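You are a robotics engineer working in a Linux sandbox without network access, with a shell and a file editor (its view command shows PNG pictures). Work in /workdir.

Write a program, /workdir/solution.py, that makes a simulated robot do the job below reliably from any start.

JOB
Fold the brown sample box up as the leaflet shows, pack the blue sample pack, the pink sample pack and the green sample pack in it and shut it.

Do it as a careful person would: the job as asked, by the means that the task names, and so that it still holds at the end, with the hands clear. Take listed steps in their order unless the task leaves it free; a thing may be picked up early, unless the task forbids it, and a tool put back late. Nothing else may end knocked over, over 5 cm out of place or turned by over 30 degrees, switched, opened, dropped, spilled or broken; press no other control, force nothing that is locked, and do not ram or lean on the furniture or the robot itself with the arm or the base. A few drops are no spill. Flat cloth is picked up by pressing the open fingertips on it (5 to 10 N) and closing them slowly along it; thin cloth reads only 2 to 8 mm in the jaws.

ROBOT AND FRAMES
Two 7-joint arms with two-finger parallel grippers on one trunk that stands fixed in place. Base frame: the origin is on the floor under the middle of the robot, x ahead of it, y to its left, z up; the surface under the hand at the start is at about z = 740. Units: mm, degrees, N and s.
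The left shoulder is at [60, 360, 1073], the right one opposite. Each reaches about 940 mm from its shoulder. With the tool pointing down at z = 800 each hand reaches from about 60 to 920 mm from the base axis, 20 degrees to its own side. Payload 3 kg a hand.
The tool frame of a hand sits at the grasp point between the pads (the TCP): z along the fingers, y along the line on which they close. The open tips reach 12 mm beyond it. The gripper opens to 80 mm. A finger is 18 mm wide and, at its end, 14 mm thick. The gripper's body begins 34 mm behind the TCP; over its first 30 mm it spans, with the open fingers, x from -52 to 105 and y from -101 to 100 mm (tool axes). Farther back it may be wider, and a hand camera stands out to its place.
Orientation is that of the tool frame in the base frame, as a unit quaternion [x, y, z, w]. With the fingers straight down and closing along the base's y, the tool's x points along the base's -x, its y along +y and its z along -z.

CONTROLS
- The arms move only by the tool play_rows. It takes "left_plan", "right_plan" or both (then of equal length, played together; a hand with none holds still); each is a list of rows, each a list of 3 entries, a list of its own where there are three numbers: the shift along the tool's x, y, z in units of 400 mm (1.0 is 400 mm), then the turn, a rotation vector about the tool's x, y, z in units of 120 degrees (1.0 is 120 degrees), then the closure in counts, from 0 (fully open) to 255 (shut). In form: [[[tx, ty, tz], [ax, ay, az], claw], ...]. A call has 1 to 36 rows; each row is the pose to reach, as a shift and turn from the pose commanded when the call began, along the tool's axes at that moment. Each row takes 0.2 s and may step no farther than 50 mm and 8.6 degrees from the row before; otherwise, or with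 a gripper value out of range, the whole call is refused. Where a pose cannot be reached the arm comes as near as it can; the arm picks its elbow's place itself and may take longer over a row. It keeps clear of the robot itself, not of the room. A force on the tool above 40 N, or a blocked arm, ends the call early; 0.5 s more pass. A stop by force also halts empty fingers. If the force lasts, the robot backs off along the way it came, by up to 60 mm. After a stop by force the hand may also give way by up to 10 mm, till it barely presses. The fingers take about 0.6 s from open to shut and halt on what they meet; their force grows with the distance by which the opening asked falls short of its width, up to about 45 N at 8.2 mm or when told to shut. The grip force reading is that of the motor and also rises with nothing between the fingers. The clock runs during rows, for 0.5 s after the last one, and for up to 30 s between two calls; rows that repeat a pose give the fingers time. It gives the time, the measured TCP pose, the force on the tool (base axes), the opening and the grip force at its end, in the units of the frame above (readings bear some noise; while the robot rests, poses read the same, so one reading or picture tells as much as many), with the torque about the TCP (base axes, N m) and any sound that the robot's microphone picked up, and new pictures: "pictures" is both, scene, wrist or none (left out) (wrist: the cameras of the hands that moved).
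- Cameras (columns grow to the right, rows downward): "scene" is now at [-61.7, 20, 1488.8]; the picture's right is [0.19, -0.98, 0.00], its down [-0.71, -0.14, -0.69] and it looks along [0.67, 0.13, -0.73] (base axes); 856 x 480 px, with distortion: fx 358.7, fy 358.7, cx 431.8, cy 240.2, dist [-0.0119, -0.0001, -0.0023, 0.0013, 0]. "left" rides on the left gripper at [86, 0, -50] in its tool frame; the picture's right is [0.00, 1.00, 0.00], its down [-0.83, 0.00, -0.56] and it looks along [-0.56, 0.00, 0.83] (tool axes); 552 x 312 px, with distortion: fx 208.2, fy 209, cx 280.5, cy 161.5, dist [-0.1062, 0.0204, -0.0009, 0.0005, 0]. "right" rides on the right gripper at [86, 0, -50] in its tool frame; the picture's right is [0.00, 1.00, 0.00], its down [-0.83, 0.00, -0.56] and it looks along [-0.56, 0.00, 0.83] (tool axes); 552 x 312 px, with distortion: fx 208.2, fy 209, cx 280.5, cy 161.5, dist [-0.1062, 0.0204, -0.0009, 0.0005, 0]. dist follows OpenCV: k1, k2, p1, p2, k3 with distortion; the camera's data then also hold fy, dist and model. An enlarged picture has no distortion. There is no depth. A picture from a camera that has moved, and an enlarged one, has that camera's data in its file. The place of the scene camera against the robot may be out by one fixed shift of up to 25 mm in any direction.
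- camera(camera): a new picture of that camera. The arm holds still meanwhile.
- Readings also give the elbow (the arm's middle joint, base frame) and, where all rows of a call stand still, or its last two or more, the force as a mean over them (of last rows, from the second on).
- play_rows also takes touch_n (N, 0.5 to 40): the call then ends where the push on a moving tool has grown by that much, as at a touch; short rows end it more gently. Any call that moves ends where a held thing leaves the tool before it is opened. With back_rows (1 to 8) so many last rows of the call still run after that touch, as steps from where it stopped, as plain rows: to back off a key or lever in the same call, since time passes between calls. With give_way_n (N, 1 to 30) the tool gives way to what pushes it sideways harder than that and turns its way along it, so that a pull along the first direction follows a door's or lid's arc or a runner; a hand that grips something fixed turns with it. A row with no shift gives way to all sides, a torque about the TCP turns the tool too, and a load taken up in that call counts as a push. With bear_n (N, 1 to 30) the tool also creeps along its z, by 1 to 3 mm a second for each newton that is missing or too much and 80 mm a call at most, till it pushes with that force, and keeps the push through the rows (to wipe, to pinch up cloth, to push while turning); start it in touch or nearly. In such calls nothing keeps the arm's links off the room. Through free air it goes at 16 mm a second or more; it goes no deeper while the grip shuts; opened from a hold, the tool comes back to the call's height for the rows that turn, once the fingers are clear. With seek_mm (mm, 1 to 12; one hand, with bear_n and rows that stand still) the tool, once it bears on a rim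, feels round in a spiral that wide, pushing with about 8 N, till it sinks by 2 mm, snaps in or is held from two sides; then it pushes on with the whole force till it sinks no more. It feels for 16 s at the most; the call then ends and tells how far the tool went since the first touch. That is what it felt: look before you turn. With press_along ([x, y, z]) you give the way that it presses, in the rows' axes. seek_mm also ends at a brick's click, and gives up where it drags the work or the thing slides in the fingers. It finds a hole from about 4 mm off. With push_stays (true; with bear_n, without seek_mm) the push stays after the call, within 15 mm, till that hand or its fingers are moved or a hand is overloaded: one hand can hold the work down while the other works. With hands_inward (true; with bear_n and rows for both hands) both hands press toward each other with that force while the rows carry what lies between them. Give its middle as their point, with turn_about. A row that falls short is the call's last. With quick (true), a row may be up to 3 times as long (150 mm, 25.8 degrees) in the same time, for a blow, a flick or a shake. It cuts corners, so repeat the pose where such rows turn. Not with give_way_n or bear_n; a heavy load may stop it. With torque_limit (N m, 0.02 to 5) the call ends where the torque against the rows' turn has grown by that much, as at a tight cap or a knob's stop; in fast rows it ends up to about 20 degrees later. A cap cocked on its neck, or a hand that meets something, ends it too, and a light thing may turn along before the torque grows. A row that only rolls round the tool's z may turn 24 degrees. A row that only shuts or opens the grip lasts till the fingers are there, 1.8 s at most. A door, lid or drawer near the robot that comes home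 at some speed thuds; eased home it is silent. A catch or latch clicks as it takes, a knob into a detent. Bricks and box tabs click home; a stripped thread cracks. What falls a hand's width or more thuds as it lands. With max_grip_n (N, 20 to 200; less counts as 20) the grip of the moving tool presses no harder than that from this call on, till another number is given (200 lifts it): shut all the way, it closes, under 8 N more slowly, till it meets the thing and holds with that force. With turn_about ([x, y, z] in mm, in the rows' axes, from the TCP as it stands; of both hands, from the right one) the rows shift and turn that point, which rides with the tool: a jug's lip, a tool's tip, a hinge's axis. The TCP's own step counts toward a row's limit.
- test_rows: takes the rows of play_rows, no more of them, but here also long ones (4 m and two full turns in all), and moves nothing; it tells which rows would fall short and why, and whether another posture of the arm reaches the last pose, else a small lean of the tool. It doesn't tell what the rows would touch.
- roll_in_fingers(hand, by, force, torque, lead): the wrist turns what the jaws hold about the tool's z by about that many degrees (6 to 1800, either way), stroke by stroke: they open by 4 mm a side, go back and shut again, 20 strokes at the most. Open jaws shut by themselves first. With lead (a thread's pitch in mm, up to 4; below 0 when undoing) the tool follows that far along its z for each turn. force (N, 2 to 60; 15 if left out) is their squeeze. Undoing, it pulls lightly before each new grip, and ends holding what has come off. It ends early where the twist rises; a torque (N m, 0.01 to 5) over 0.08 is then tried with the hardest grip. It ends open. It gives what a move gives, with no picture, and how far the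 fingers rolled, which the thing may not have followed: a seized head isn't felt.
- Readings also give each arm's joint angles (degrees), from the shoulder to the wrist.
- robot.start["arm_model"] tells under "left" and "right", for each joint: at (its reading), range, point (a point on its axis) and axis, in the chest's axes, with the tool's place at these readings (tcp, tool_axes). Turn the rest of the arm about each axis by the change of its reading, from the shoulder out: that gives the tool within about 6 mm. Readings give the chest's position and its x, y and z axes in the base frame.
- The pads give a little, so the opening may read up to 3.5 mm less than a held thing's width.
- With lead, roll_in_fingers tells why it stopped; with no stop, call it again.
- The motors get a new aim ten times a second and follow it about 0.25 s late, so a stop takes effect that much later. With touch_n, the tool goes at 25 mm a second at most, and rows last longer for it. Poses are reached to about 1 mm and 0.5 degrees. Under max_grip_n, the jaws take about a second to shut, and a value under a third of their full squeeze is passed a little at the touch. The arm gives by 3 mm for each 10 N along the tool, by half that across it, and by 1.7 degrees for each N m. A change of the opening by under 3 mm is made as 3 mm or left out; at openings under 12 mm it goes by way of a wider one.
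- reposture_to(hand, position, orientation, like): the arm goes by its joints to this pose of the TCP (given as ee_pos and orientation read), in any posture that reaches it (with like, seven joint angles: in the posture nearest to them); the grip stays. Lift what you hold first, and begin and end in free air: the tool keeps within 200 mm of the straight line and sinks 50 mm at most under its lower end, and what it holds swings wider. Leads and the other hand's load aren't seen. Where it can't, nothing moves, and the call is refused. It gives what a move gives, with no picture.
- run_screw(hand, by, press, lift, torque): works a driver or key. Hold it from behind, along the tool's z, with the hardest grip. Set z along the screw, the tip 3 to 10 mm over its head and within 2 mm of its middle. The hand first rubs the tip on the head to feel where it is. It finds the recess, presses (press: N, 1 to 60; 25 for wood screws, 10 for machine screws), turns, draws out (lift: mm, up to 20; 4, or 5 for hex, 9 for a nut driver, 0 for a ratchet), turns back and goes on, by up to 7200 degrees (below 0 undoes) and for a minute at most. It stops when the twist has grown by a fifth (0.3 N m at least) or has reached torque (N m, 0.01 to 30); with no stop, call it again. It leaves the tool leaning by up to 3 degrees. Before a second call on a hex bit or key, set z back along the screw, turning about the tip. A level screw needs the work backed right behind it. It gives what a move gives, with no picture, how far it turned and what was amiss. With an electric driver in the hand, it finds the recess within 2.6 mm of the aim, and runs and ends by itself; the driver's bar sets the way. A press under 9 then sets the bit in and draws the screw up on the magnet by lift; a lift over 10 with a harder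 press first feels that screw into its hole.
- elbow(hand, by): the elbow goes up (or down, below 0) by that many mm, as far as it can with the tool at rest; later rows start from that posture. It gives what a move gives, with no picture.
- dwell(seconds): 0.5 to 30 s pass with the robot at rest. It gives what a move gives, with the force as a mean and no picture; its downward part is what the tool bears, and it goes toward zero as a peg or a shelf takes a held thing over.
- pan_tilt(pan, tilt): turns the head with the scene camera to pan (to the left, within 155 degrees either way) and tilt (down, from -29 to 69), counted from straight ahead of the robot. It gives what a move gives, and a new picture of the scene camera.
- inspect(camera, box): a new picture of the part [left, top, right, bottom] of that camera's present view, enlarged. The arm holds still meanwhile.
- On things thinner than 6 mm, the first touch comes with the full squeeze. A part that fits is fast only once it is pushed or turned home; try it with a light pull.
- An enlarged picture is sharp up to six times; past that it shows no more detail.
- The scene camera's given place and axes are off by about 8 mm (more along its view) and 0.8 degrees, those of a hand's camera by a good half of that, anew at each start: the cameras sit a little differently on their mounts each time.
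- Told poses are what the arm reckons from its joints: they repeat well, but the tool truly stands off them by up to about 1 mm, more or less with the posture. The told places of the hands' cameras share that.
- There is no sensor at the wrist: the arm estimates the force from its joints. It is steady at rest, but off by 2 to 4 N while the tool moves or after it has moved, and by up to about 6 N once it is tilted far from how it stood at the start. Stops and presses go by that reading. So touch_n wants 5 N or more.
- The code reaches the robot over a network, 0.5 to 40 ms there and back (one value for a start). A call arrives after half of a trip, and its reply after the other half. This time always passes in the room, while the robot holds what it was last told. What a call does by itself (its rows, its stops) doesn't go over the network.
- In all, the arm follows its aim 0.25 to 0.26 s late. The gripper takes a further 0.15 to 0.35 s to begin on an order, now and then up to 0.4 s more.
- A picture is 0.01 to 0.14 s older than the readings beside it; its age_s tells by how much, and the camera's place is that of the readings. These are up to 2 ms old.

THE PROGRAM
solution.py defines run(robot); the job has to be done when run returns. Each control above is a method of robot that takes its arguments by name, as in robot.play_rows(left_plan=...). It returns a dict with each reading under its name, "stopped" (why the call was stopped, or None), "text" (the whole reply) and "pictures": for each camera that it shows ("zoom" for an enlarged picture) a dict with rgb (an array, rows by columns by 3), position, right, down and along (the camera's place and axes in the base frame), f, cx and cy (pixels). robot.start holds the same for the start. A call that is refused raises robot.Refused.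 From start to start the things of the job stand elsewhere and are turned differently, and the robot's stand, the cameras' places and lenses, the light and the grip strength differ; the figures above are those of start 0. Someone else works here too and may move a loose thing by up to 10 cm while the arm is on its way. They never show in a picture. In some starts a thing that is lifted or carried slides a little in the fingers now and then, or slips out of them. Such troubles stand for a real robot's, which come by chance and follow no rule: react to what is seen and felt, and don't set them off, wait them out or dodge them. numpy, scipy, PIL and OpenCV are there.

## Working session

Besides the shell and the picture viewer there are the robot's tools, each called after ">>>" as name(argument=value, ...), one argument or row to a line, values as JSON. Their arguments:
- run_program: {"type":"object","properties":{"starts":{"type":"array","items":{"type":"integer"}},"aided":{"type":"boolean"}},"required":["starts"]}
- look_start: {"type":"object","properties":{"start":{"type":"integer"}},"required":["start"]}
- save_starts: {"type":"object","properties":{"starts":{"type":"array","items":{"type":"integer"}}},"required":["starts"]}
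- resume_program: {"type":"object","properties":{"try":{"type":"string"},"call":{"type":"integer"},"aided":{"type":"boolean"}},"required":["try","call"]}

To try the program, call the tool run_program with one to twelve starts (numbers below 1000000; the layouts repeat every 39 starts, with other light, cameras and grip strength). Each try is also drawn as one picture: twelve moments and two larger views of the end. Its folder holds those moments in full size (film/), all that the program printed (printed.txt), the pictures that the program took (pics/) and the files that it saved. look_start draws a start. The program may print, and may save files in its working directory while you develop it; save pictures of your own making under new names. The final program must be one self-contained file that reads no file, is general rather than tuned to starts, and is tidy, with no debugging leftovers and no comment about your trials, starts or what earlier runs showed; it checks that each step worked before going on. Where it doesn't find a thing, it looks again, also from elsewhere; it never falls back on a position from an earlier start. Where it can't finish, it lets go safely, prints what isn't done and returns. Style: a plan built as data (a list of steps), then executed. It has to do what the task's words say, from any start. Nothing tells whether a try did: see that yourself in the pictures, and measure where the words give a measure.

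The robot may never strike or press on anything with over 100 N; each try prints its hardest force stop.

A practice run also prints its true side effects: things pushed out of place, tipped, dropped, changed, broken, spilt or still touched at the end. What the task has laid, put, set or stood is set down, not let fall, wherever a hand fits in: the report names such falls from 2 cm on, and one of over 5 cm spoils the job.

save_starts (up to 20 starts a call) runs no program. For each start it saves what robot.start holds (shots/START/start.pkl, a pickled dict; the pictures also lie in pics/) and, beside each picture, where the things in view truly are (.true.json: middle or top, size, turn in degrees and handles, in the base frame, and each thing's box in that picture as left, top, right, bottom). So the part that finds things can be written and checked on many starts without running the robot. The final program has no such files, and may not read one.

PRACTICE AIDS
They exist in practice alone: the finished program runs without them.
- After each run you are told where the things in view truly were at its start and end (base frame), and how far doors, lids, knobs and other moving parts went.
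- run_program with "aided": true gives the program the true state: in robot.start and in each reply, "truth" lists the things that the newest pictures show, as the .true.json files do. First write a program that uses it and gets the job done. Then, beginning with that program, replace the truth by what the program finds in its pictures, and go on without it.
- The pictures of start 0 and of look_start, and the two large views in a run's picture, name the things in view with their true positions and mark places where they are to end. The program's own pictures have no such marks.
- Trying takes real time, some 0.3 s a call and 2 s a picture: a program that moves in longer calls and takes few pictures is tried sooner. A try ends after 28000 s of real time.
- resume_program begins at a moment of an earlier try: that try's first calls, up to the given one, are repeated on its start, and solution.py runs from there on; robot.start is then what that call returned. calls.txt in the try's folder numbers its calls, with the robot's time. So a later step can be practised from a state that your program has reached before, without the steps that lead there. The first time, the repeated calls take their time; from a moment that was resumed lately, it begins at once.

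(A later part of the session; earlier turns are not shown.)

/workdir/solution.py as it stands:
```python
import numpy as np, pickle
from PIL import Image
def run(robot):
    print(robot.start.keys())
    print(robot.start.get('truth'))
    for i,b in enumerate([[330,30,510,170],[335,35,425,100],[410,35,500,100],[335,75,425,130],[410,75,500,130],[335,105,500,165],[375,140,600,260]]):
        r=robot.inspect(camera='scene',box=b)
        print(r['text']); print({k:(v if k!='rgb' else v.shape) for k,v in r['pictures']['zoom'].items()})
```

>>> run_program(
  starts=[15],
  aided=true,
)

```text
start 15: the program ran to its end; ended at 0 s after 7 calls; force stops 0; side effects: none; picture: runs/003_start15/film.png
truly, at the start (base frame, mm): brown sample box middle [516.0, -193.0, 741.0], turned 171.0 degrees; blue sample pack middle [345.0, 145.0, 749.0], turned 38.0 degrees; brown sample box inside top [516.0, -194.0, 743.0], turned 171.0 degrees; pink sample pack middle [436.0, 33.0, 749.0], turned -13.0 degrees; green sample pack middle [485.0, 132.0, 749.0], turned 93.0 degrees; brown sample box back wall middle [500.0, -297.0, 741.0], turned to -0.0 degrees (shut 90.0, open 0.0); brown sample box right back ear middle [386.0, -278.0, 741.0], turned to 0.0 degrees (shut 90.0, open 0.0); brown sample box inner wall middle [542.0, -35.0, 741.0], turned to 0.0 degrees (shut 90.0, open 0.0); brown sample box lid middle [484.0, -396.0, 741.0], turned to 0.0 degrees (shut 90.0, open 0.0); brown sample box right lid wing middle [379.0, -383.0, 741.0], turned to 0.0 degrees (shut 90.0, open 0.0); brown sample box right side middle [402.0, -174.0, 741.0], turned to 0.0 degrees (shut 90.0, open 0.0); brown sample box wall top middle [538.0, -61.0, 741.0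], turned to -0.0 degrees (shut 90.0, open 0.0); brown sample box left back ear middle [614.0, -315.0, 741.0], turned to 0.0 degrees (shut 90.0, open 0.0); brown sample box front wall middle [533.0, -88.0, 741.0], turned to -0.0 degrees (shut 90.0, open 0.0); brown sample box left front ear middle [647.0, -105.0, 741.0], turned to -0.0 degrees (shut 90.0, open 0.0); brown sample box left lid wing middle [587.0, -416.0, 741.0], turned to 0.0 degrees (shut 90.0, open 0.0)
truly, at the end (base frame, mm): brown sample box middle [516.0, -193.0, 741.0], turned 171.0 degrees; blue sample pack middle [345.0, 145.0, 749.0], turned 38.0 degrees; brown sample box inside top [516.0, -194.0, 743.0], turned 171.0 degrees; pink sample pack middle [436.0, 33.0, 749.0], turned -13.0 degrees; green sample pack middle [485.0, 132.0, 749.0], turned 93.0 degrees; brown sample box back wall middle [500.0, -297.0, 741.0], turned to -0.0 degrees (shut 90.0, open 0.0); brown sample box right back ear middle [386.0, -278.0, 741.0], turned to 0.0 degrees (shut 90.0, open 0.0); brown sample box inner wall middle [542.0, -35.0, 741.0], turned to 0.0 degrees (shut 90.0, open 0.0); brown sample box lid middle [484.0, -396.0, 741.0], turned to 0.0 degrees (shut 90.0, open 0.0); brown sample box right lid wing middle [379.0, -383.0, 741.0], turned to 0.0 degrees (shut 90.0, open 0.0); brown sample box right side middle [402.0, -174.0, 741.0], turned to 0.0 degrees (shut 90.0, open 0.0); brown sample box wall top middle [538.0, -61.0, 741.0], turned to -0.0 degrees (shut 90.0, open 0.0); brown sample box left back ear middle [614.0, -315.0, 741.0], turned to 0.0 degrees (shut 90.0, open 0.0); brown sample box front wall middle [533.0, -88.0, 741.0], turned to -0.0 degrees (shut 90.0, open 0.0); brown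 sample box left front ear middle [647.0, -105.0, 741.0], turned to -0.0 degrees (shut 90.0, open 0.0); brown sample box left lid wing middle [587.0, -416.0, 741.0], turned to 0.0 degrees (shut 90.0, open 0.0)
truly, parts that move: brown sample box back wall turns from 90 (shut) to 0 (open) degrees: -0 at the start, -0 to -0 on the way, -0 at the end; brown sample box right back ear turns from 90 (shut) to 0 (open) degrees: 0 at the start, 0 to 0 on the way, 0 at the end; brown sample box inner wall turns from 90 (shut) to 0 (open) degrees: 0 at the start, 0 to 0 on the way, 0 at the end; brown sample box lid turns from 90 (shut) to 0 (open) degrees: 0 at the start, 0 to 0 on the way, 0 at the end; brown sample box right lid wing turns from 90 (shut) to 0 (open) degrees: 0 at the start, 0 to 0 on the way, 0 at the end; brown sample box right side turns from 90 (shut) to 0 (open) degrees: 0 at the start, 0 to 0 on the way, 0 at the end; brown sample box wall top turns from 90 (shut) to 0 (open) degrees: -0 at the start, -0 to -0 on the way, -0 at the end; brown sample box left back ear turns from 90 (shut) to 0 (open) degrees: 0 at the start, 0 to 0 on the way, 0 at the end
[[642.0, -81.0, 741.0]], 'moves': 'turns', 'axis': [0.99, -0.16, 0.0], 'pivot': [644.0, -134.0, 741.0], 'now': -0.0, 'shut_open': [90.0, 0.0]}, {'name': 'brown sample box left lid wing', 'centre': [587.0, -416.0, 741.0], 'handles': [[599.0, -429.0, 741.0]], 'moves': 'turns', 'axis': [-0.16, -0.99, 0.0], 'pivot': [569.0, -410.0, 741.0], 'now': 0.0, 'shut_open': [90.0, 0.0]}]
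3.41 times; it has an f, cx and cy of its own
{'position': array([ -75.2,  -16.2, 1472.2]), 'right': array([-0.1796, -0.9837,  0.    ]), 'down': array([-0.8199,  0.1497, -0.5525]), 'along': array([ 0.5435, -0.0993, -0.8335]), 'f': 1185.1, 'cx': 469.2, 'cy': 718.2, 'age_s': 0.044, 'rgb': (479, 856, 3)}
7.33 times; it has an f, cx and cy of its own
{'position': array([ -75.2,  -16.2, 1472.2]), 'right': array([-0.1797, -0.9837,  0.    ]), 'down': array([-0.8199,  0.1498, -0.5525]), 'along': array([ 0.5435, -0.0993, -0.8335]), 'f': 2545.5, 'cx': 809.4, 'cy': 1505.6, 'age_s': 0.03, 'rgb': (479, 856, 3)}
7.34 times; it has an f, cx and cy of its own
{'position': array([ -75.2,  -16.2, 1472.2]), 'right': array([-0.1797, -0.9837,  0.    ]), 'down': array([-0.8199,  0.1498, -0.5525]), 'along': array([ 0.5435, -0.0993, -0.8335]), 'f': 2552.0, 'cx': 258.7, 'cy': 1507.6, 'age_s': 0.04, 'rgb': (479, 856, 3)}
8.67 times; it has an f, cx and cy of its own
{'position': array([ -75.3,  -16.2, 1472.2]), 'right': array([-0.1798, -0.9837,  0.    ]), 'down': array([-0.8199,  0.1499, -0.5525]), 'along': array([ 0.5435, -0.0993, -0.8335]), 'f': 3014.3, 'cx': 878.9, 'cy': 1434.3, 'age_s': 0.037, 'rgb': (479, 856, 3)}
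8.69 times; it has an f, cx and cy of its own
{'position': array([ -75.3,  -16.2, 1472.2]), 'right': array([-0.1798, -0.9837,  0.    ]), 'down': array([-0.8199,  0.1499, -0.5525]), 'along': array([ 0.5435, -0.0993, -0.8335]), 'f': 3018.8, 'cx': 227.4, 'cy': 1435.1, 'age_s': 0.047, 'rgb': (479, 856, 3)}
5.18 times; it has an f, cx and cy of its own
{'position': array([ -75.3,  -16.2, 1472.2]), 'right': array([-0.1798, -0.9837,  0.    ]), 'down': array([-0.8199,  0.1499, -0.5525]), 'along': array([ 0.5435, -0.0993, -0.8335]), 'f': 1800.6, 'cx': 503.0, 'cy': 784.4, 'age_s': 0.044, 'rgb': (479, 856, 3)}
3.80 times; it has an f, cx and cy of its own
{'position': array([ -75.3,  -16.2, 1472.2]), 'right': array([-0.1798, -0.9837,  0.    ]), 'down': array([-0.8199,  0.1499, -0.5525]), 'along': array([ 0.5435, -0.0993, -0.8335]), 'f': 1320.3, 'cx': 216.1, 'cy': 391.6, 'age_s': 0.054, 'rgb': (479, 856, 3)}
```

>>> look_start(
  start=20,
)

```text
clock: 0.0
left_ee_pos: [533.1, 216.9, 1065.9]
left_orientation: [0.0, 1.0, 0.0, 0.0]
left_wrist_force: [0.0, 0.0, 0.0]
left_ft_torque: [0.0, 0.0, 0.0]
left_grip_width: 80.0
left_gripper_force: 0.1
left_joint angles: [9.9, -8.7, 6.7, 129.3, 1.2, 59.4, 15.9]
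left_elbow: [91.0, 345.2, 1398.0]
right_ee_pos: [488.9, -245.7, 977.6]
right_orientation: [0.0, 1.0, 0.0, 0.0]
right_wrist_force: [0.0, 0.0, 0.0]
right_ft_torque: [0.0, 0.0, 0.0]
right_grip_width: 80.0
right_gripper_force: 0.0
right_joint angles: [9.3, -10.0, 5.6, 145.2, 1.4, 44.8, 13.8]
right_elbow: [84.0, -348.2, 1397.9]
chest position: [-0.1, -0.1, 1073.1]
chest axes: [[1.0, 0.0, 0.0], [0.0, 1.0, 0.0], [0.0, 0.0, 1.0]]
head pan, tilt: [-6.8, 44.1]
pictures: runs/004_start20/pics/000_scene.png, runs/004_start20/pics/000_right.png, runs/004_start20/pics/000_left.png
```

```bash
cd /workdir; ls -R runs | head -50; cd runs/003_start15/pics; python3 -c "
import cv2,numpy as np,glob
fs=sorted(glob.glob('*zoom*.png'));print(fs)
ims=[cv2.imread(f) for f in fs]
cv2.imwrite('/workdir/m.png',np.vstack([np.hstack(ims[i:i+2]) for i in (1,3,5)]))
"
```

```text
runs:
003_start15
004_start20

runs/003_start15:
calls.txt
film
film.png
pics
printed.txt
solution.py

runs/003_start15/film:
00_0s.png
01_0s.png
02_0s.png
03_0s.png
04_0s.png
05_0s.png
06_0s.png
07_0s.png
08_0s.png
09_0s.png
10_0s.png
11_0s.png

runs/003_start15/pics:
000_left.json
000_left.png
000_right.json
000_right.png
000_scene.json
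000_scene.png
001_zoom.json
001_zoom.png
002_zoom.json
002_zoom.png
003_zoom.json
003_zoom.png
004_zoom.json
004_zoom.png
005_zoom.json
005_zoom.png
006_zoom.json
006_zoom.png
007_zoom.json
007_zoom.png

runs/004_start20:
pics
['001_zoom.png', '002_zoom.png', '003_zoom.png', '004_zoom.png', '005_zoom.png', '006_zoom.png', '007_zoom.png']
```

View /workdir/m.png

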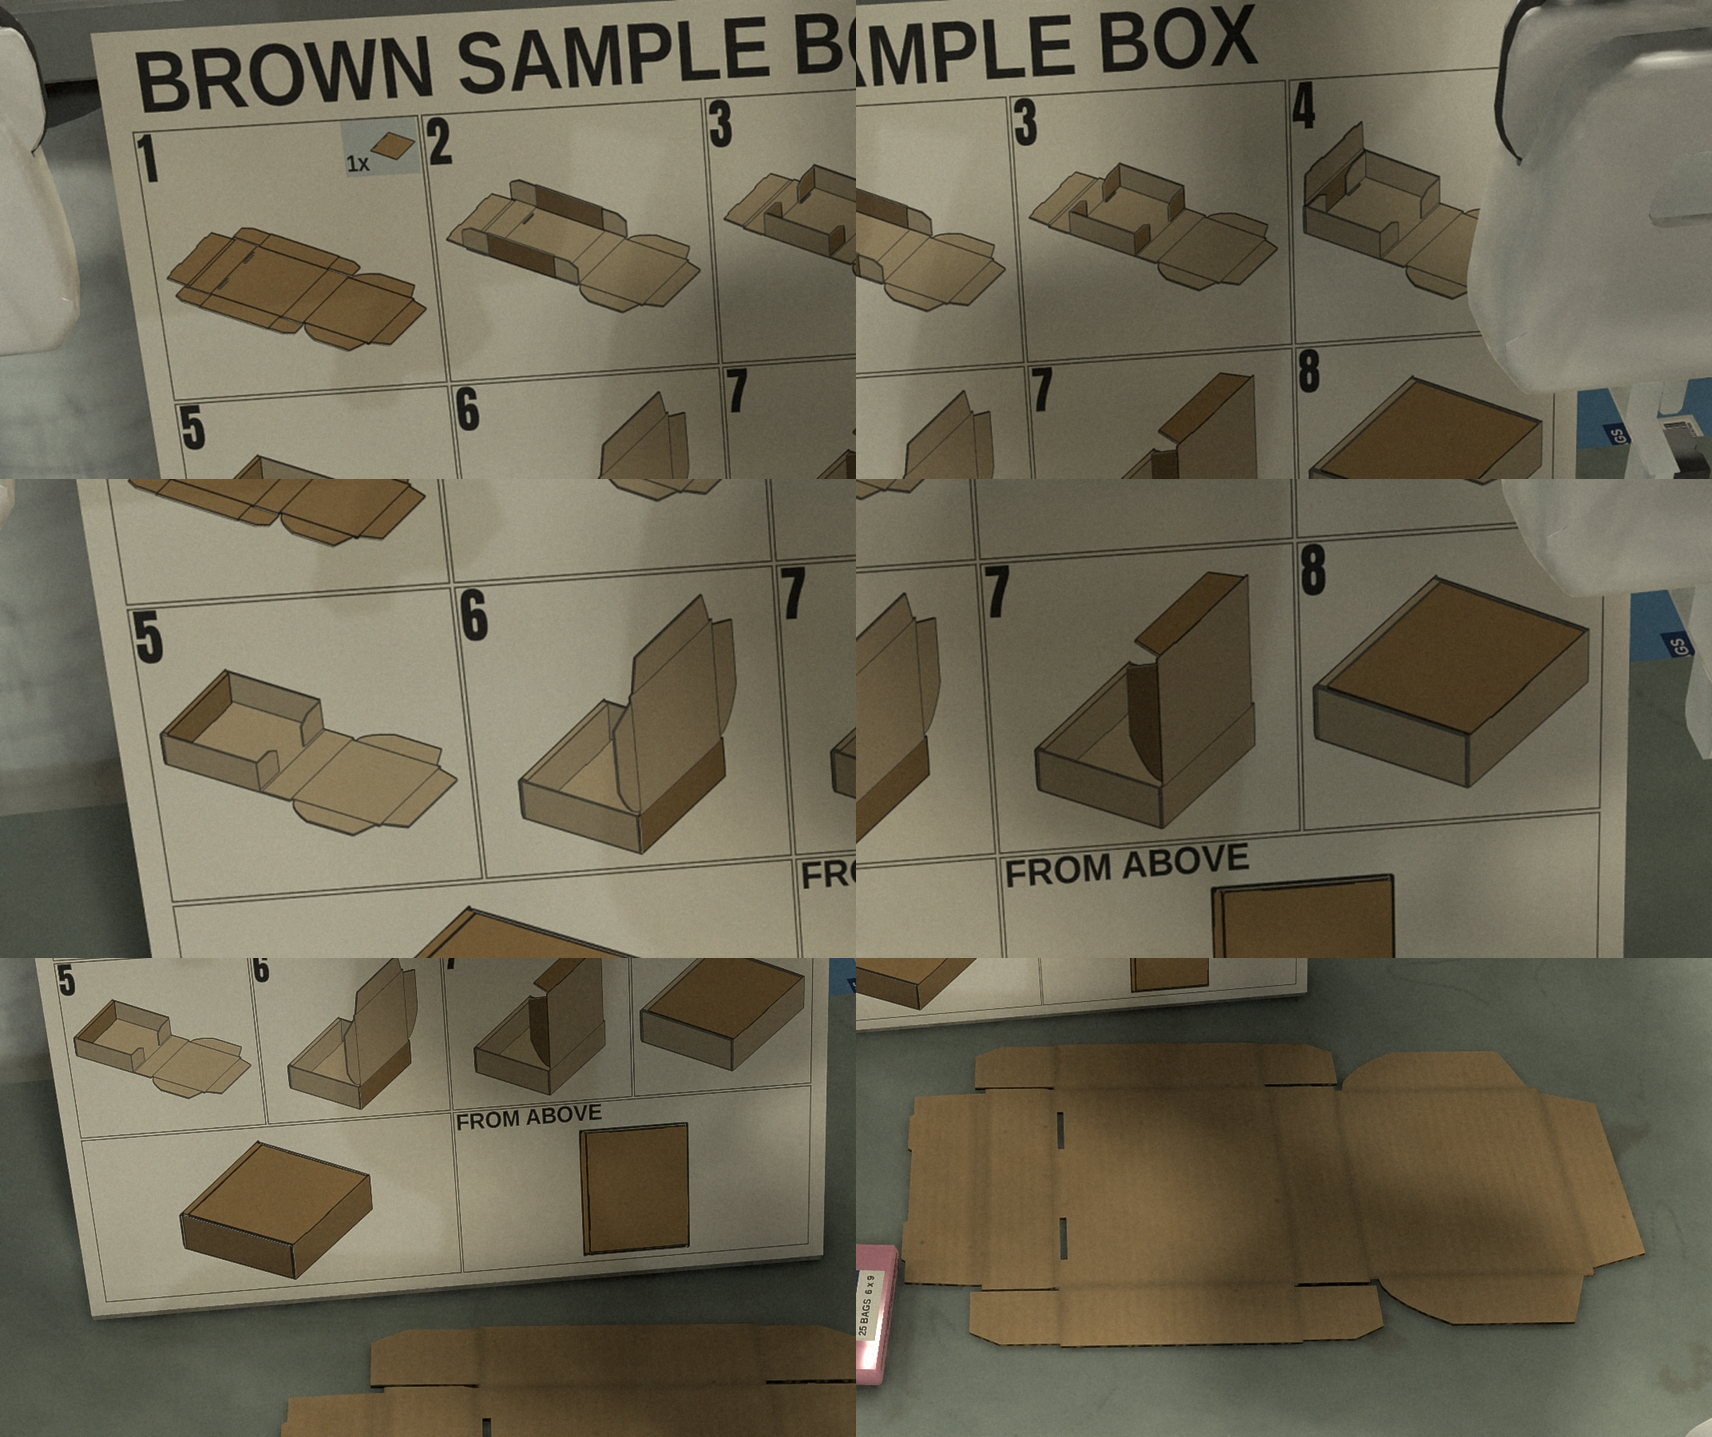

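View /workdir/runs/004_start20/pics/000_scene.png

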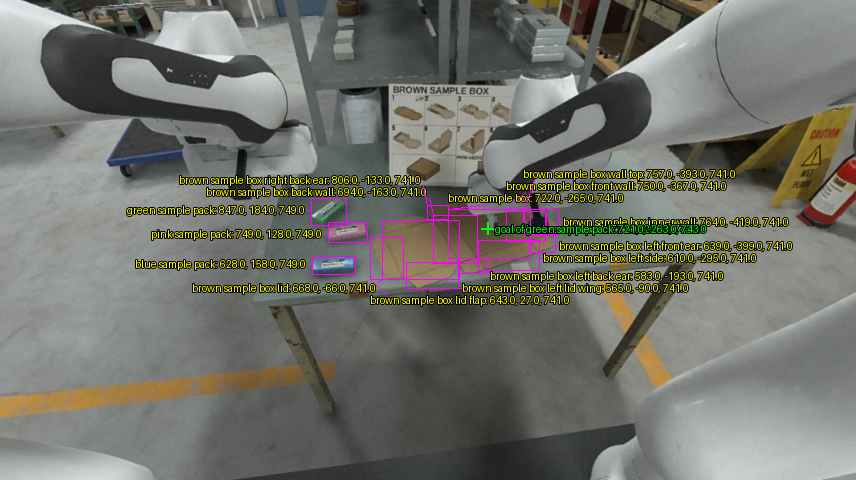

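```bash
cd /workdir; cat > geo.py <<'E'
import json,glob,numpy as np,collections
acc=collections.defaultdict(list)
for s in range(39):
    th={}
    for f in glob.glob(f'shots/{s}/pics/*.true.json'):
        for t in json.load(open(f))['things']: th[t['name']]=t
    b=th['brown sample box']; c=np.array(b['centre'])
    # refine yaw
    far=[t for n,t in th.items() if n.endswith('lid flap') or n.endswith('box lid')]
    d=np.array(far[0]['centre'])-c; yaw=np.arctan2(d[1],d[0])-np.pi/2
    R=np.array([[np.cos(yaw),-np.sin(yaw),0],[np.sin(yaw),np.cos(yaw),0],[0,0,1]])
    for n,t in th.items():
        if 'moves' in t:
            acc[n].append(np.r_[(np.array(t['centre'])-c)@R,(np.array(t['pivot'])-c)@R,np.array(t['axis'])@R,(np.array(t.get('handles',[c])[0])-c)@R, t['shut_open']])
np.set_printoptions(precision=1,suppress=True,linewidth=200)
for n,v in sorted(acc.items()): print(f'{n[17:]:18s}',len(v),np.mean(v,0),np.std(v,0).max().round(1))
E
python3 geo.py; cat runs/003_start15/calls.txt; python3 -c "
import cv2
im=cv2.imread('runs/003_start15/film.png');print(im.shape)
print(cv2.imread('runs/003_start15/film/00_0s.png').shape)"
```

```text
1 0.0 s inspect
2 0.1 s inspect
3 0.1 s inspect
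4 0.1 s inspect
5 0.1 s inspect
6 0.1 s inspect
7 0.1 s inspect
(1000, 1280, 3)
(400, 640, 3)Traceback (most recent call last):
  File "/workdir/geo.py", line 10, in <module>
    d=np.array(far[0]['centre'])-c; yaw=np.arctan2(d[1],d[0])-np.pi/2
               ~~~^^^
IndexError: list index out of range
```

View /workdir/runs/003_start15/film.png

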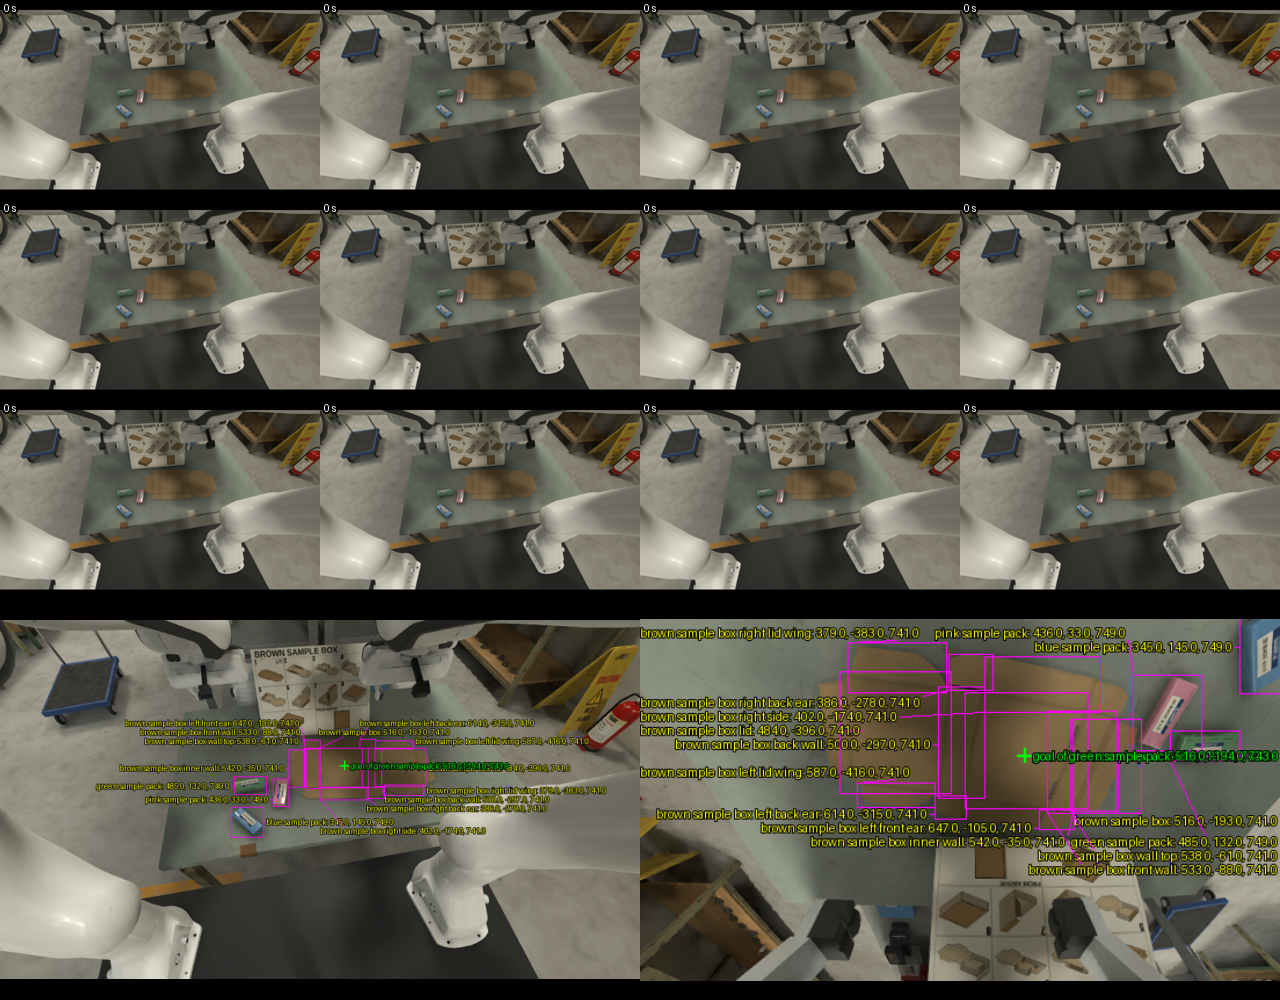

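```bash
cd /workdir; sed -i "s/    d=np.array(far\[0\]/    if not far: continue\n    d=np.array(far[0]/" geo.py; python3 geo.py
cat > rect.py <<'E'
import json,cv2,numpy as np
im=cv2.imread('runs/003_start15/pics/007_zoom.png'); c=json.load(open('runs/003_start15/pics/007_zoom.json'))
yaw=np.radians(171); C=np.array([516,-193,743.])
S=3
ys,xs=np.meshgrid(np.arange(-220,360,1/S),np.arange(-170,170,1/S))
P=C+xs[...,None]*np.array([np.cos(yaw),np.sin(yaw),0])+ys[...,None]*np.array([-np.sin(yaw),np.cos(yaw),0])
d=P-c['position']; z=d@c['along']
u=d@c['right']/z*c['f']+c['cx']; v=d@c['down']/z*c['f']+c['cy']
o=cv2.remap(im,u.astype('f4'),v.astype('f4'),cv2.INTER_CUBIC)
cv2.imwrite('m.png',cv2.convertScaleAbs(o,alpha=1.6))
E
python3 rect.py
```

```text
back wall          37 [ -0.  105.8   0.    0.   81.6   0.    1.   -0.    0.    0.    0.    0.   90.    0. ] 0.4
front wall         36 [   0.  -105.8    0.     0.1  -81.6    0.    -1.     0.     0.     0.     0.     0.    90.     0. ] 0.6
inner wall         24 [  -0.  -160.1    0.     0.  -136.5    0.    -1.     0.     0.    -0.  -175.8    0.    90.     0. ] 0.7
left back ear      30 [-115.5  105.2    0.  -116.3   78.2    0.     1.    -0.     0.  -105.8  125.7    0.    90.     0. ] 0.5
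left front ear     16 [-115.6 -107.5    0.  -116.3  -78.2    0.    -1.     0.     0.  -105.8 -130.2    0.    90.     0. ] 0.6
left lid wing      19 [-105.7  209.5    0.   -86.9  206.5    0.     0.     1.     0.  -119.   220.5    0.    90.     0. ] 0.5
left side          34 [-115.6   -0.     0.   -91.5    0.     0.     0.     1.     0.     0.     0.     0.    90.     0. ] 0.5
lid                37 [  0.  206.2   0.   -0.1 129.6   0.    1.   -0.    0.    0.    0.    0.   90.    0. ] 0.5
lid flap           9 [ -0.2 302.3   0.   -0.3 282.6   0.    1.    0.    0.   -0.3 314.6   0.   90.    0. ] 0.3
right back ear     36 [115.5 105.2   0.  116.4  78.2   0.    1.   -0.    0.  111.2 125.7   0.   90.    0. ] 0.5
right front ear    28 [ 115.5 -107.4    0.   116.3  -78.2    0.    -1.     0.     0.   111.2 -130.2    0.    90.     0. ] 0.7
right lid wing     33 [105.5 209.4   0.   87.  206.4   0.   -0.   -1.    0.  119.1 220.4   0.   90.    0. ] 0.5
right side         35 [115.6  -0.1   0.   91.5  -0.    0.   -0.   -1.    0.    0.    0.    0.   90.    0. ] 0.4
wall top           27 [   0.  -133.1    0.    -0.  -129.7    0.    -1.     0.     0.     0.     0.     0.    90.     0. ] 0.7
```

View /workdir/m.png

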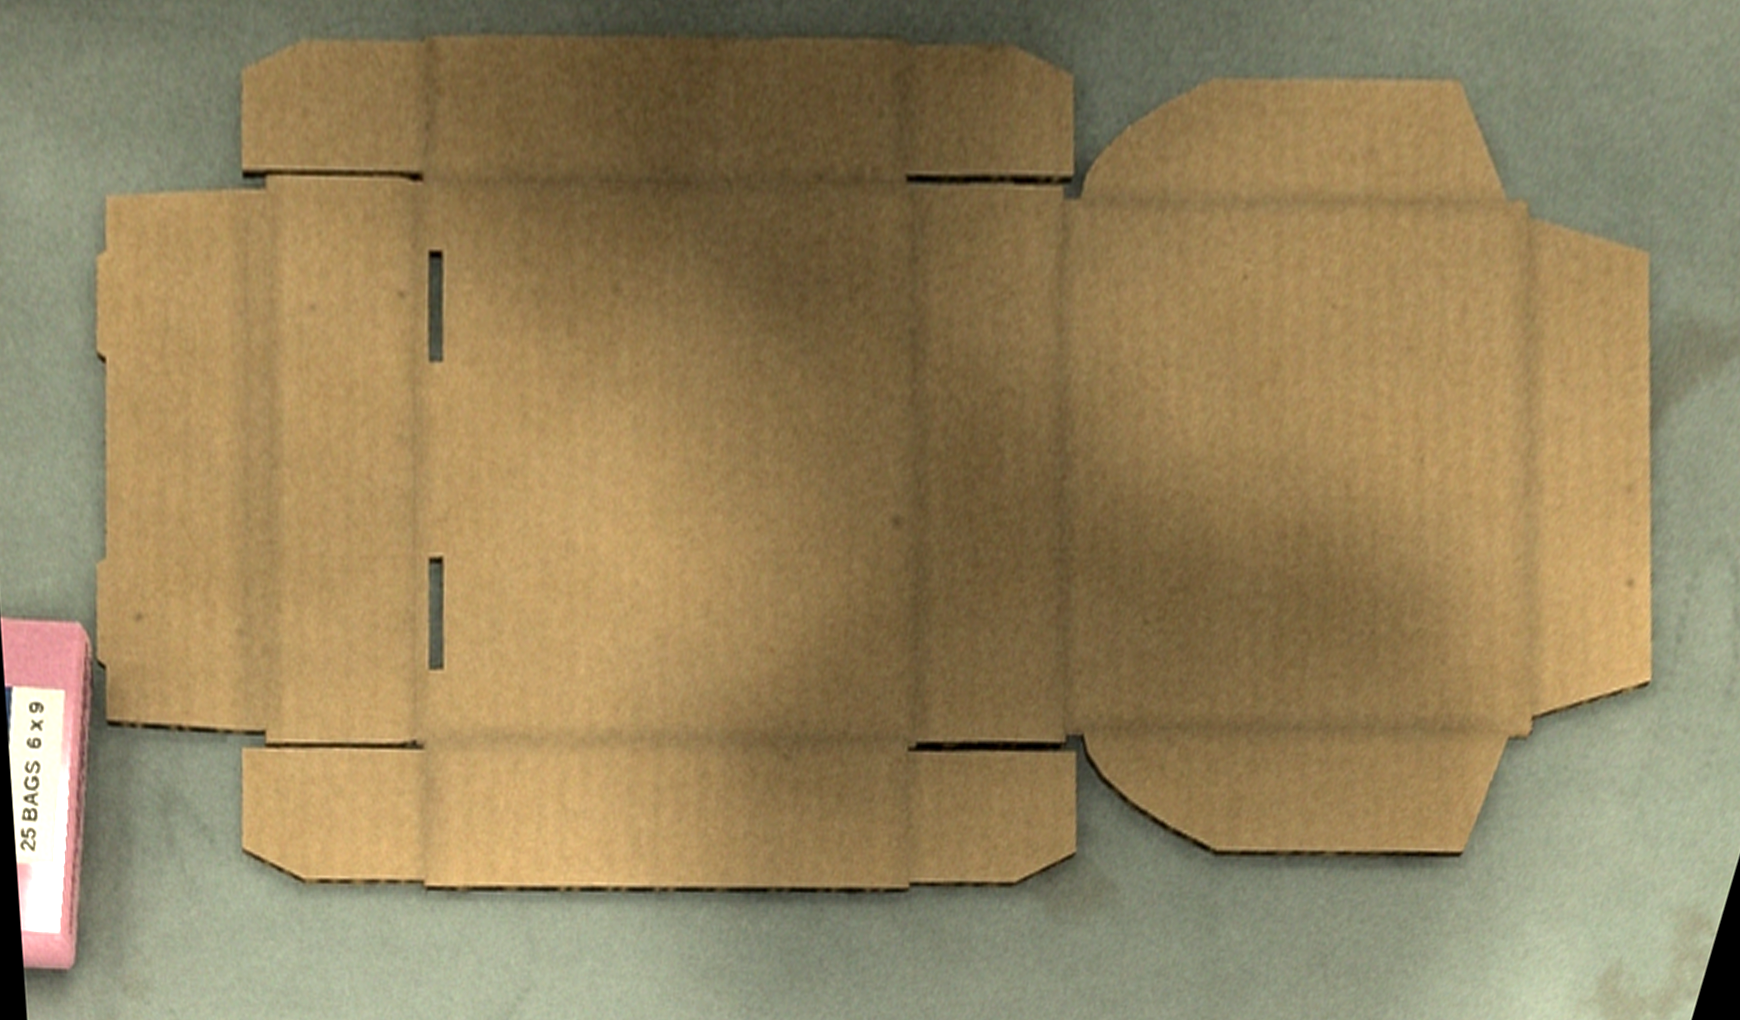

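```bash
cd /workdir; mkdir -p dev; cat > dev/lib0.py <<'E'
import numpy as np, cv2, pickle, time
from scipy.spatial.transform import Rotation as Rot, Slerp
np.set_printoptions(precision=1,suppress=True,linewidth=200)
A=lambda *v: np.array(v,float)
def unit(v): v=np.asarray(v,float); return v/np.linalg.norm(v)
def rot(axis,deg): return Rot.from_rotvec(unit(axis)*np.radians(deg)).as_matrix()
def frame(z,x):
    z=unit(z); x=unit(np.asarray(x,float)-z*np.dot(x,z)); return np.column_stack([x,np.cross(z,x),z])
class Rig:
    def __init__(s,robot):
        s.robot=robot; s.r=robot.start; s.cmd={}; s.gap={}; s.truth={}
        s.take(robot.start)
        for h in('left','right'):
            s.cmd[h]=s.pose(h); s.gap[h]=80. if s.r[h+'_grip_width']>75 else (0. if s.r[h+'_grip_width']<3 else s.r[h+'_grip_width'])
    def take(s,r):
        if 'left_ee_pos' in r: s.r=r
        for t in r.get('truth') or []: s.truth[t['name'].replace('brown sample box ','')]=dict(t,t=r.get('clock'))
        return r
    def pose(s,h): return np.array(s.r[h+'_ee_pos']),Rot.from_quat(s.r[h+'_orientation']).as_matrix()
    def force(s,h): return np.array(s.r[h+'_wrist_force'])
    def move(s,paths,step=45.,turn=8.,**kw):
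        """paths: hand -> list of (p,R,gap); equal lengths"""
        hands=list(paths); n=len(paths[hands[0]]); rows={h:[] for h in hands}
        cur={h:(*s.cmd[h],s.gap[h]) for h in hands}
        for i in range(n):
            k=1
            for h in hands:
                p,R,g=paths[h][i]
                k=max(k,int(np.ceil(np.linalg.norm(p-cur[h][0])/step)),int(np.ceil(np.degrees(Rot.from_matrix(cur[h][1].T@R).magnitude())/turn)))
            for h in hands:
                p,R,g=paths[h][i]; p0,R0,g0=cur[h]; g=g0 if g is None else g
                rv=Rot.from_matrix(R0.T@R).as_rotvec()
                for j in range(1,k+1):
                    rows[h].append((p0+(p-p0)*j/k,R0@Rot.from_rotvec(rv*j/k).as_matrix(),g))
                cur[h]=(p,R,g)
        N=len(rows[hands[0]]); a=0
        while a<N:
            b=min(N,a+36); args=dict(kw)
            for h in hands:
                for j in range(a+1,b):
                    if np.degrees(Rot.from_matrix(s.cmd[h][1].T@rows[h][j][1]).magnitude())>115: b=j;break
            for h in hands:
                p0,R0=s.cmd[h]
                args[h+'_plan']=[[(R0.T@(p-p0)/400).tolist(),(np.degrees(Rot.from_matrix(R0.T@R).as_rotvec())/120).tolist(),int(round(255*(1-g/80)))] for p,R,g in rows[h][a:b]]
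            if b<N: args.pop('pictures',None)
            r=s.take(s.robot.play_rows(**args))
            for h in hands:
                s.cmd[h]=rows[h][b-1][:2]; s.gap[h]=rows[h][b-1][2]
            if r['stopped']:
                for h in hands: s.cmd[h]=s.pose(h)
                print('STOP',r['stopped']); return r
            a=b
        return r
    def go(s,h,p=None,R=None,g=None,**kw):
        p=s.cmd[h][0] if p is None else np.asarray(p,float); R=s.cmd[h][1] if R is None else R
        return s.move({h:[(p,R,g)]},**kw)
    def cam(s,c): return s.take(s.robot.camera(camera=c))
    def zoom(s,c,box): return s.take(s.robot.inspect(camera=c,box=[int(b) for b in box]))
    def angles(s): return ' '.join(f"{''.join(w[0] for w in n.split()).upper()}={t['now']:.0f}{'' if t['t']==s.r['clock'] else '?'}" for n,t in sorted(s.truth.items()) if 'now' in t)
def project(c,P):
    d=np.asarray(P,float)-c['position']; z=d@c['along']; x=d@c['right']/z; y=d@c['down']/z
    if 'dist' in c:
        k1,k2,p1,p2,k3=c['dist']; r2=x*x+y*y; q=1+k1*r2+k2*r2*r2+k3*r2**3
        x,y=x*q+2*p1*x*y+p2*(r2+2*x*x),y*q+p1*(r2+2*y*y)+2*p2*x*y
    return np.stack([x*c['f']+c['cx'],y*c.get('fy',c['f'])+c['cy']],-1)
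DOWN=frame([0,0,-1],[-1,0,0])
E
cat > dev/e1.py <<'E'
def run(robot):
    g=Rig(robot); sc=robot.start['pictures']['scene']
    g.go('right',[450,-450,1050],DOWN)
    cpos=sc['position']; P=A(520,60,1000); v=unit(P-cpos)
    # view along tool x, then tool y
    zt=unit(np.cross(v,[0,1,0])); zt=zt*np.sign(-zt[2]) 
    for name,R,gap in [('x',frame(zt,-v),80),('x',frame(zt,-v),0),('y',frame(zt,[0,-1,0]),0)]:
        if 0: pass
        R=frame([0,-1,0],-v) if name=='x' else frame([0,-1,0],zt*-1)
        R=frame(np.cross(np.cross(v,[0,-1,0]),v),R[:,0])
        r=g.go('left',P,R,gap); r=g.go('left',P,R,gap); print(r['text'])
        u=project(sc,P)
        g.zoom('scene',[u[0]-150,u[1]-75,u[0]+60,u[1]+75])
        g.zoom('scene',[u[0]-60,u[1]-35,u[0]+40,u[1]+35])
E
cat dev/lib0.py dev/e1.py > solution.py
```

```text
(no output)
```

>>> run_program(
  starts=[10],
)

```text
start 10: the program ran to its end; ended at 12 s after 13 calls; force stops 0; side effects: none; picture: runs/005_start10/film.png
truly, at the start (base frame, mm): brown sample box middle [577.0, 4.0, 741.0], turned -179.0 degrees; blue sample pack middle [639.0, 333.0, 749.0], turned -175.0 degrees; brown sample box inside top [577.0, 3.0, 743.0], turned -179.0 degrees; pink sample pack middle [569.0, 249.0, 749.0], turned -6.0 degrees; green sample pack middle [843.0, 336.0, 749.0], turned 37.0 degrees; brown sample box right side middle [462.0, 3.0, 741.0], turned to 0.0 degrees (shut 90.0, open 0.0); brown sample box inner wall middle [575.0, 164.0, 741.0], turned to 0.0 degrees (shut 90.0, open 0.0); brown sample box back wall middle [579.0, -101.0, 741.0], turned to -0.0 degrees (shut 90.0, open 0.0); brown sample box right back ear middle [463.0, -103.0, 741.0], turned to 0.0 degrees (shut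 90.0, open 0.0); brown sample box wall top middle [575.0, 137.0, 741.0], turned to -0.0 degrees (shut 90.0, open 0.0); brown sample box front wall middle [576.0, 110.0, 741.0], turned to -0.0 degrees (shut 90.0, open 0.0); brown sample box right front ear middle [460.0, 110.0, 741.0], turned to -0.0 degrees (shut 90.0, open 0.0); brown sample box left side middle [693.0, 6.0, 741.0], turned to 0.0 degrees (shut 90.0, open 0.0); brown sample box lid middle [580.0, -202.0, 741.0], turned to 0.0 degrees (shut 90.0, open 0.0); brown sample box left back ear middle [694.0, -99.0, 741.0], turned to 0.0 degrees (shut 90.0, open 0.0); brown sample box right lid wing middle [475.0, -207.0, 741.0], turned to 0.0 degrees (shut 90.0, open 0.0)
truly, at the end (base frame, mm): brown sample box middle [577.0, 4.0, 741.0], turned -179.0 degrees; blue sample pack middle [639.0, 333.0, 749.0], turned -175.0 degrees; brown sample box inside top [577.0, 3.0, 743.0], turned -179.0 degrees; pink sample pack middle [569.0, 249.0, 749.0], turned -6.0 degrees; green sample pack middle [843.0, 336.0, 749.0], turned 37.0 degrees; brown sample box front wall middle [576.0, 110.0, 741.0], turned to -0.0 degrees (shut 90.0, open 0.0); brown sample box right front ear middle [460.0, 110.0, 741.0], turned to -0.0 degrees (shut 90.0, open 0.0); brown sample box right side middle [462.0, 3.0, 741.0], turned to 0.0 degrees (shut 90.0, open 0.0); brown sample box wall top middle [575.0, 137.0, 741.0], turned to -0.0 degrees (shut 90.0, open 0.0); brown sample box inner wall middle [575.0, 164.0, 741.0], turned to 0.0 degrees (shut 90.0, open 0.0); brown sample box back wall middle [579.0, -101.0, 741.0], turned to -0.0 degrees (shut 90.0, open 0.0); brown sample box right back ear middle [463.0, -103.0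, 741.0], turned to 0.0 degrees (shut 90.0, open 0.0); brown sample box left front ear middle [691.0, 113.0, 741.0], turned to -0.0 degrees (shut 90.0, open 0.0); brown sample box left side middle [693.0, 6.0, 741.0], turned to 0.0 degrees (shut 90.0, open 0.0); brown sample box left back ear middle [694.0, -99.0, 741.0], turned to 0.0 degrees (shut 90.0, open 0.0); brown sample box lid flap middle [582.0, -298.0, 741.0], turned to 0.0 degrees (shut 90.0, open 0.0)
truly, parts that move: brown sample box right side turns from 90 (shut) to 0 (open) degrees: 0 at the start, 0 to 0 on the way, 0 at the end; brown sample box inner wall turns from 90 (shut) to 0 (open) degrees: 0 at the start, 0 to 0 on the way, 0 at the end; brown sample box back wall turns from 90 (shut) to 0 (open) degrees: -0 at the start, -0 to -0 on the way, -0 at the end; brown sample box right back ear turns from 90 (shut) to 0 (open) degrees: 0 at the start, 0 to 0 on the way, 0 at the end; brown sample box wall top turns from 90 (shut) to 0 (open) degrees: -0 at the start, -0 to -0 on the way, -0 at the end; brown sample box front wall turns from 90 (shut) to 0 (open) degrees: -0 at the start, -0 to -0 on the way, -0 at the end; brown sample box right front ear turns from 90 (shut) to 0 (open) degrees: -0 at the start, -0 to -0 on the way, -0 at the end; brown sample box left side turns from 90 (shut) to 0 (open) degrees: 0 at the start, 0 to 0 on the way, 0 at the end
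_mean force: [2.65, 2.09, -2.16]
left_ft_torque: [-0.19, -0.05, -0.22]
left_grip_width: 79.9
left_gripper_force: 0.0
left_joint angles: [0.5, 13.5, 12.8, 135.3, 99.9, 79.9, -19.4]
left_elbow: [211.9, 341.0, 1362.1]
right_ee_pos: [449.7, -450.7, 1050.3]
right_orientation: [0.0, 1.0, 0.0, 0.0]
right_wrist_force: [0.3, -0.3, 0.4]
right_mean force: [0.29, -0.35, 0.43]
right_ft_torque: [0.12, 0.23, 0.16]
right_grip_width: 79.9
right_gripper_force: 0.0
right_joint angles: [9.2, -26.2, -21.3, 146.9, -10.9, 58.3, -4.3]
right_elbow: [-5.1, -401.2, 1390.0]
left joints allow a turn about the tool's z of: [190.0, -130.0]
chest position: [-0.1, 0.0, 1073.0]
chest axes: [[1.0, 0.0, 0.0], [0.0, 1.0, 0.0], [0.0, 0.0, 1.0]]
head pan, tilt: [26.0, 42.2]
clock: 8.8
left_ee_pos: [520.4, 60.2, 1000.1]
left_orientation: [-0.249, 0.666, -0.662, -0.237]
left_wrist_force: [2.7, 2.0, -2.2]
left_mean force: [2.64, 2.06, -2.17]
left_ft_torque: [-0.19, -0.06, -0.22]
left_grip_width: 0.0
left_gripper_force: 18.2
left_joint angles: [0.5, 13.5, 12.8, 135.3, 99.9, 79.9, -19.4]
left_elbow: [211.9, 341.0, 1362.1]
right_ee_pos: [449.7, -450.7, 1050.3]
right_orientation: [0.0, 1.0, 0.0, 0.0]
right_wrist_force: [0.3, -0.3, 0.4]
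right_mean force: [0.31, -0.33, 0.43]
right_ft_torque: [0.11, 0.23, 0.15]
right_grip_width: 79.9
right_gripper_force: 0.1
right_joint angles: [9.2, -26.2, -21.3, 146.9, -10.9, 58.3, -4.3]
right_elbow: [-5.1, -401.2, 1390.0]
left joints allow a turn about the tool's z of: [190.0, -130.0]
chest position: [-0.1, 0.0, 1073.0]
chest axes: [[1.0, 0.0, 0.0], [0.0, 1.0, 0.0], [0.0, 0.0, 1.0]]
head pan, tilt: [26.0, 42.2]
clock: 12.4
left_ee_pos: [520.5, 60.2, 1000.5]
left_orientation: [0.645, -0.294, 0.3, 0.638]
left_wrist_force: [2.4, 2.1, -3.1]
left_mean force: [2.44, 2.0, -2.96]
left_ft_torque: [-0.2, -0.03, -0.25]
left_grip_width: 0.0
left_gripper_force: 18.6
left_joint angles: [-1.0, 13.6, 14.2, 135.2, 99.7, 79.9, 70.8]
left_elbow: [212.9, 342.0, 1361.2]
right_ee_pos: [449.7, -450.7, 1050.4]
right_orientation: [0.0, 1.0, 0.0, 0.0]
right_wrist_force: [0.3, 0.1, 1.0]
right_mean force: [0.31, 0.05, 1.08]
right_ft_torque: [0.09, 0.18, 0.09]
right_grip_width: 79.9
right_gripper_force: 0.0
right_joint angles: [9.2, -26.2, -21.3, 146.9, -10.9, 58.3, -4.3]
right_elbow: [-5.1, -401.2, 1390.0]
left joints allow a turn about the tool's z of: [280.0, -40.0]
chest position: [-0.1, 0.0, 1073.0]
chest axes: [[1.0, 0.0, 0.0], [0.0, 1.0, 0.0], [0.0, 0.0, 1.0]]
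head pan, tilt: [26.0, 42.2]
```

```bash
cd /workdir; cat > mont.py <<'E'
import cv2,numpy as np,glob,sys,os
# usage: mont.py run pattern cols [scale] [first last]
run=sorted(glob.glob('runs/*'))[-1] if sys.argv[1]=='-' else glob.glob(f'runs/{int(sys.argv[1]):03d}*')[0]
fs=sorted(glob.glob(f'{run}/{sys.argv[2]}')); cols=int(sys.argv[3]); sc=float(sys.argv[4]) if len(sys.argv)>4 else 1
if len(sys.argv)>5: fs=[fs[i] for i in eval(sys.argv[5])]
ims=[]
for f in fs:
    im=cv2.imread(f); im=cv2.resize(im,None,fx=sc,fy=sc,interpolation=cv2.INTER_AREA)
    if not os.environ.get('RAW'): im=cv2.convertScaleAbs(im,alpha=min(2,115/im.mean()) if im.mean()<115 else 1)
    cv2.putText(im,os.path.basename(f)[:-4],(3,14),0,.5,(0,255,255),1); ims.append(im)
H=max(i.shape[0] for i in ims);W=max(i.shape[1] for i in ims)
rows=(len(ims)+cols-1)//cols; o=np.zeros((rows*H,cols*W,3),'u1')
for k,i in enumerate(ims): o[k//cols*H:k//cols*H+i.shape[0],k%cols*W:k%cols*W+i.shape[1]]=i
cv2.imwrite('m.png',o); print(run,len(fs),o.shape)
E
python3 mont.py - 'pics/*zoom.png' 2; python3 -c "
import json,glob
for f in sorted(glob.glob('runs/005*/pics/*zoom.json')): print(open(f).read())"
```

```text
runs/005_start10 6 (1437, 1712, 3)
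{"position": [-65.3, 48.0, 1497.3], "right": [0.4377, -0.8991, 0.0], "down": [-0.6038, -0.2939, -0.741], "along": [0.6663, 0.3243, -0.6715], "f": 1202.9, "cx": 165.6, "cy": 220.1, "age_s": 0.045}
{"position": [-65.3, 48.0, 1497.3], "right": [0.4377, -0.8991, 0.0], "down": [-0.6037, -0.2939, -0.741], "along": [0.6663, 0.3243, -0.6715], "f": 2579.9, "cx": -373.2, "cy": 198.8, "age_s": 0.021}
{"position": [-65.3, 48.0, 1497.3], "right": [0.4377, -0.8991, 0.0], "down": [-0.6037, -0.2939, -0.741], "along": [0.6663, 0.3243, -0.6715], "f": 1202.9, "cx": 165.6, "cy": 220.1, "age_s": 0.031}
{"position": [-65.3, 48.0, 1497.3], "right": [0.4377, -0.8991, 0.0], "down": [-0.6037, -0.2939, -0.741], "along": [0.6663, 0.3243, -0.6715], "f": 2579.9, "cx": -373.2, "cy": 198.8, "age_s": 0.018}
{"position": [-65.4, 48.1, 1497.3], "right": [0.4377, -0.8991, 0.0], "down": [-0.6037, -0.2939, -0.741], "along": [0.6663, 0.3243, -0.6715], "f": 1202.9, "cx": 165.6, "cy": 220.1, "age_s": 0.023}
{"position": [-65.4, 48.0, 1497.3], "right": [0.4377, -0.8991, 0.0], "down": [-0.6037, -0.2939, -0.741], "along": [0.6663, 0.3243, -0.6715], "f": 2579.9, "cx": -373.2, "cy": 198.8, "age_s": 0.033}
```

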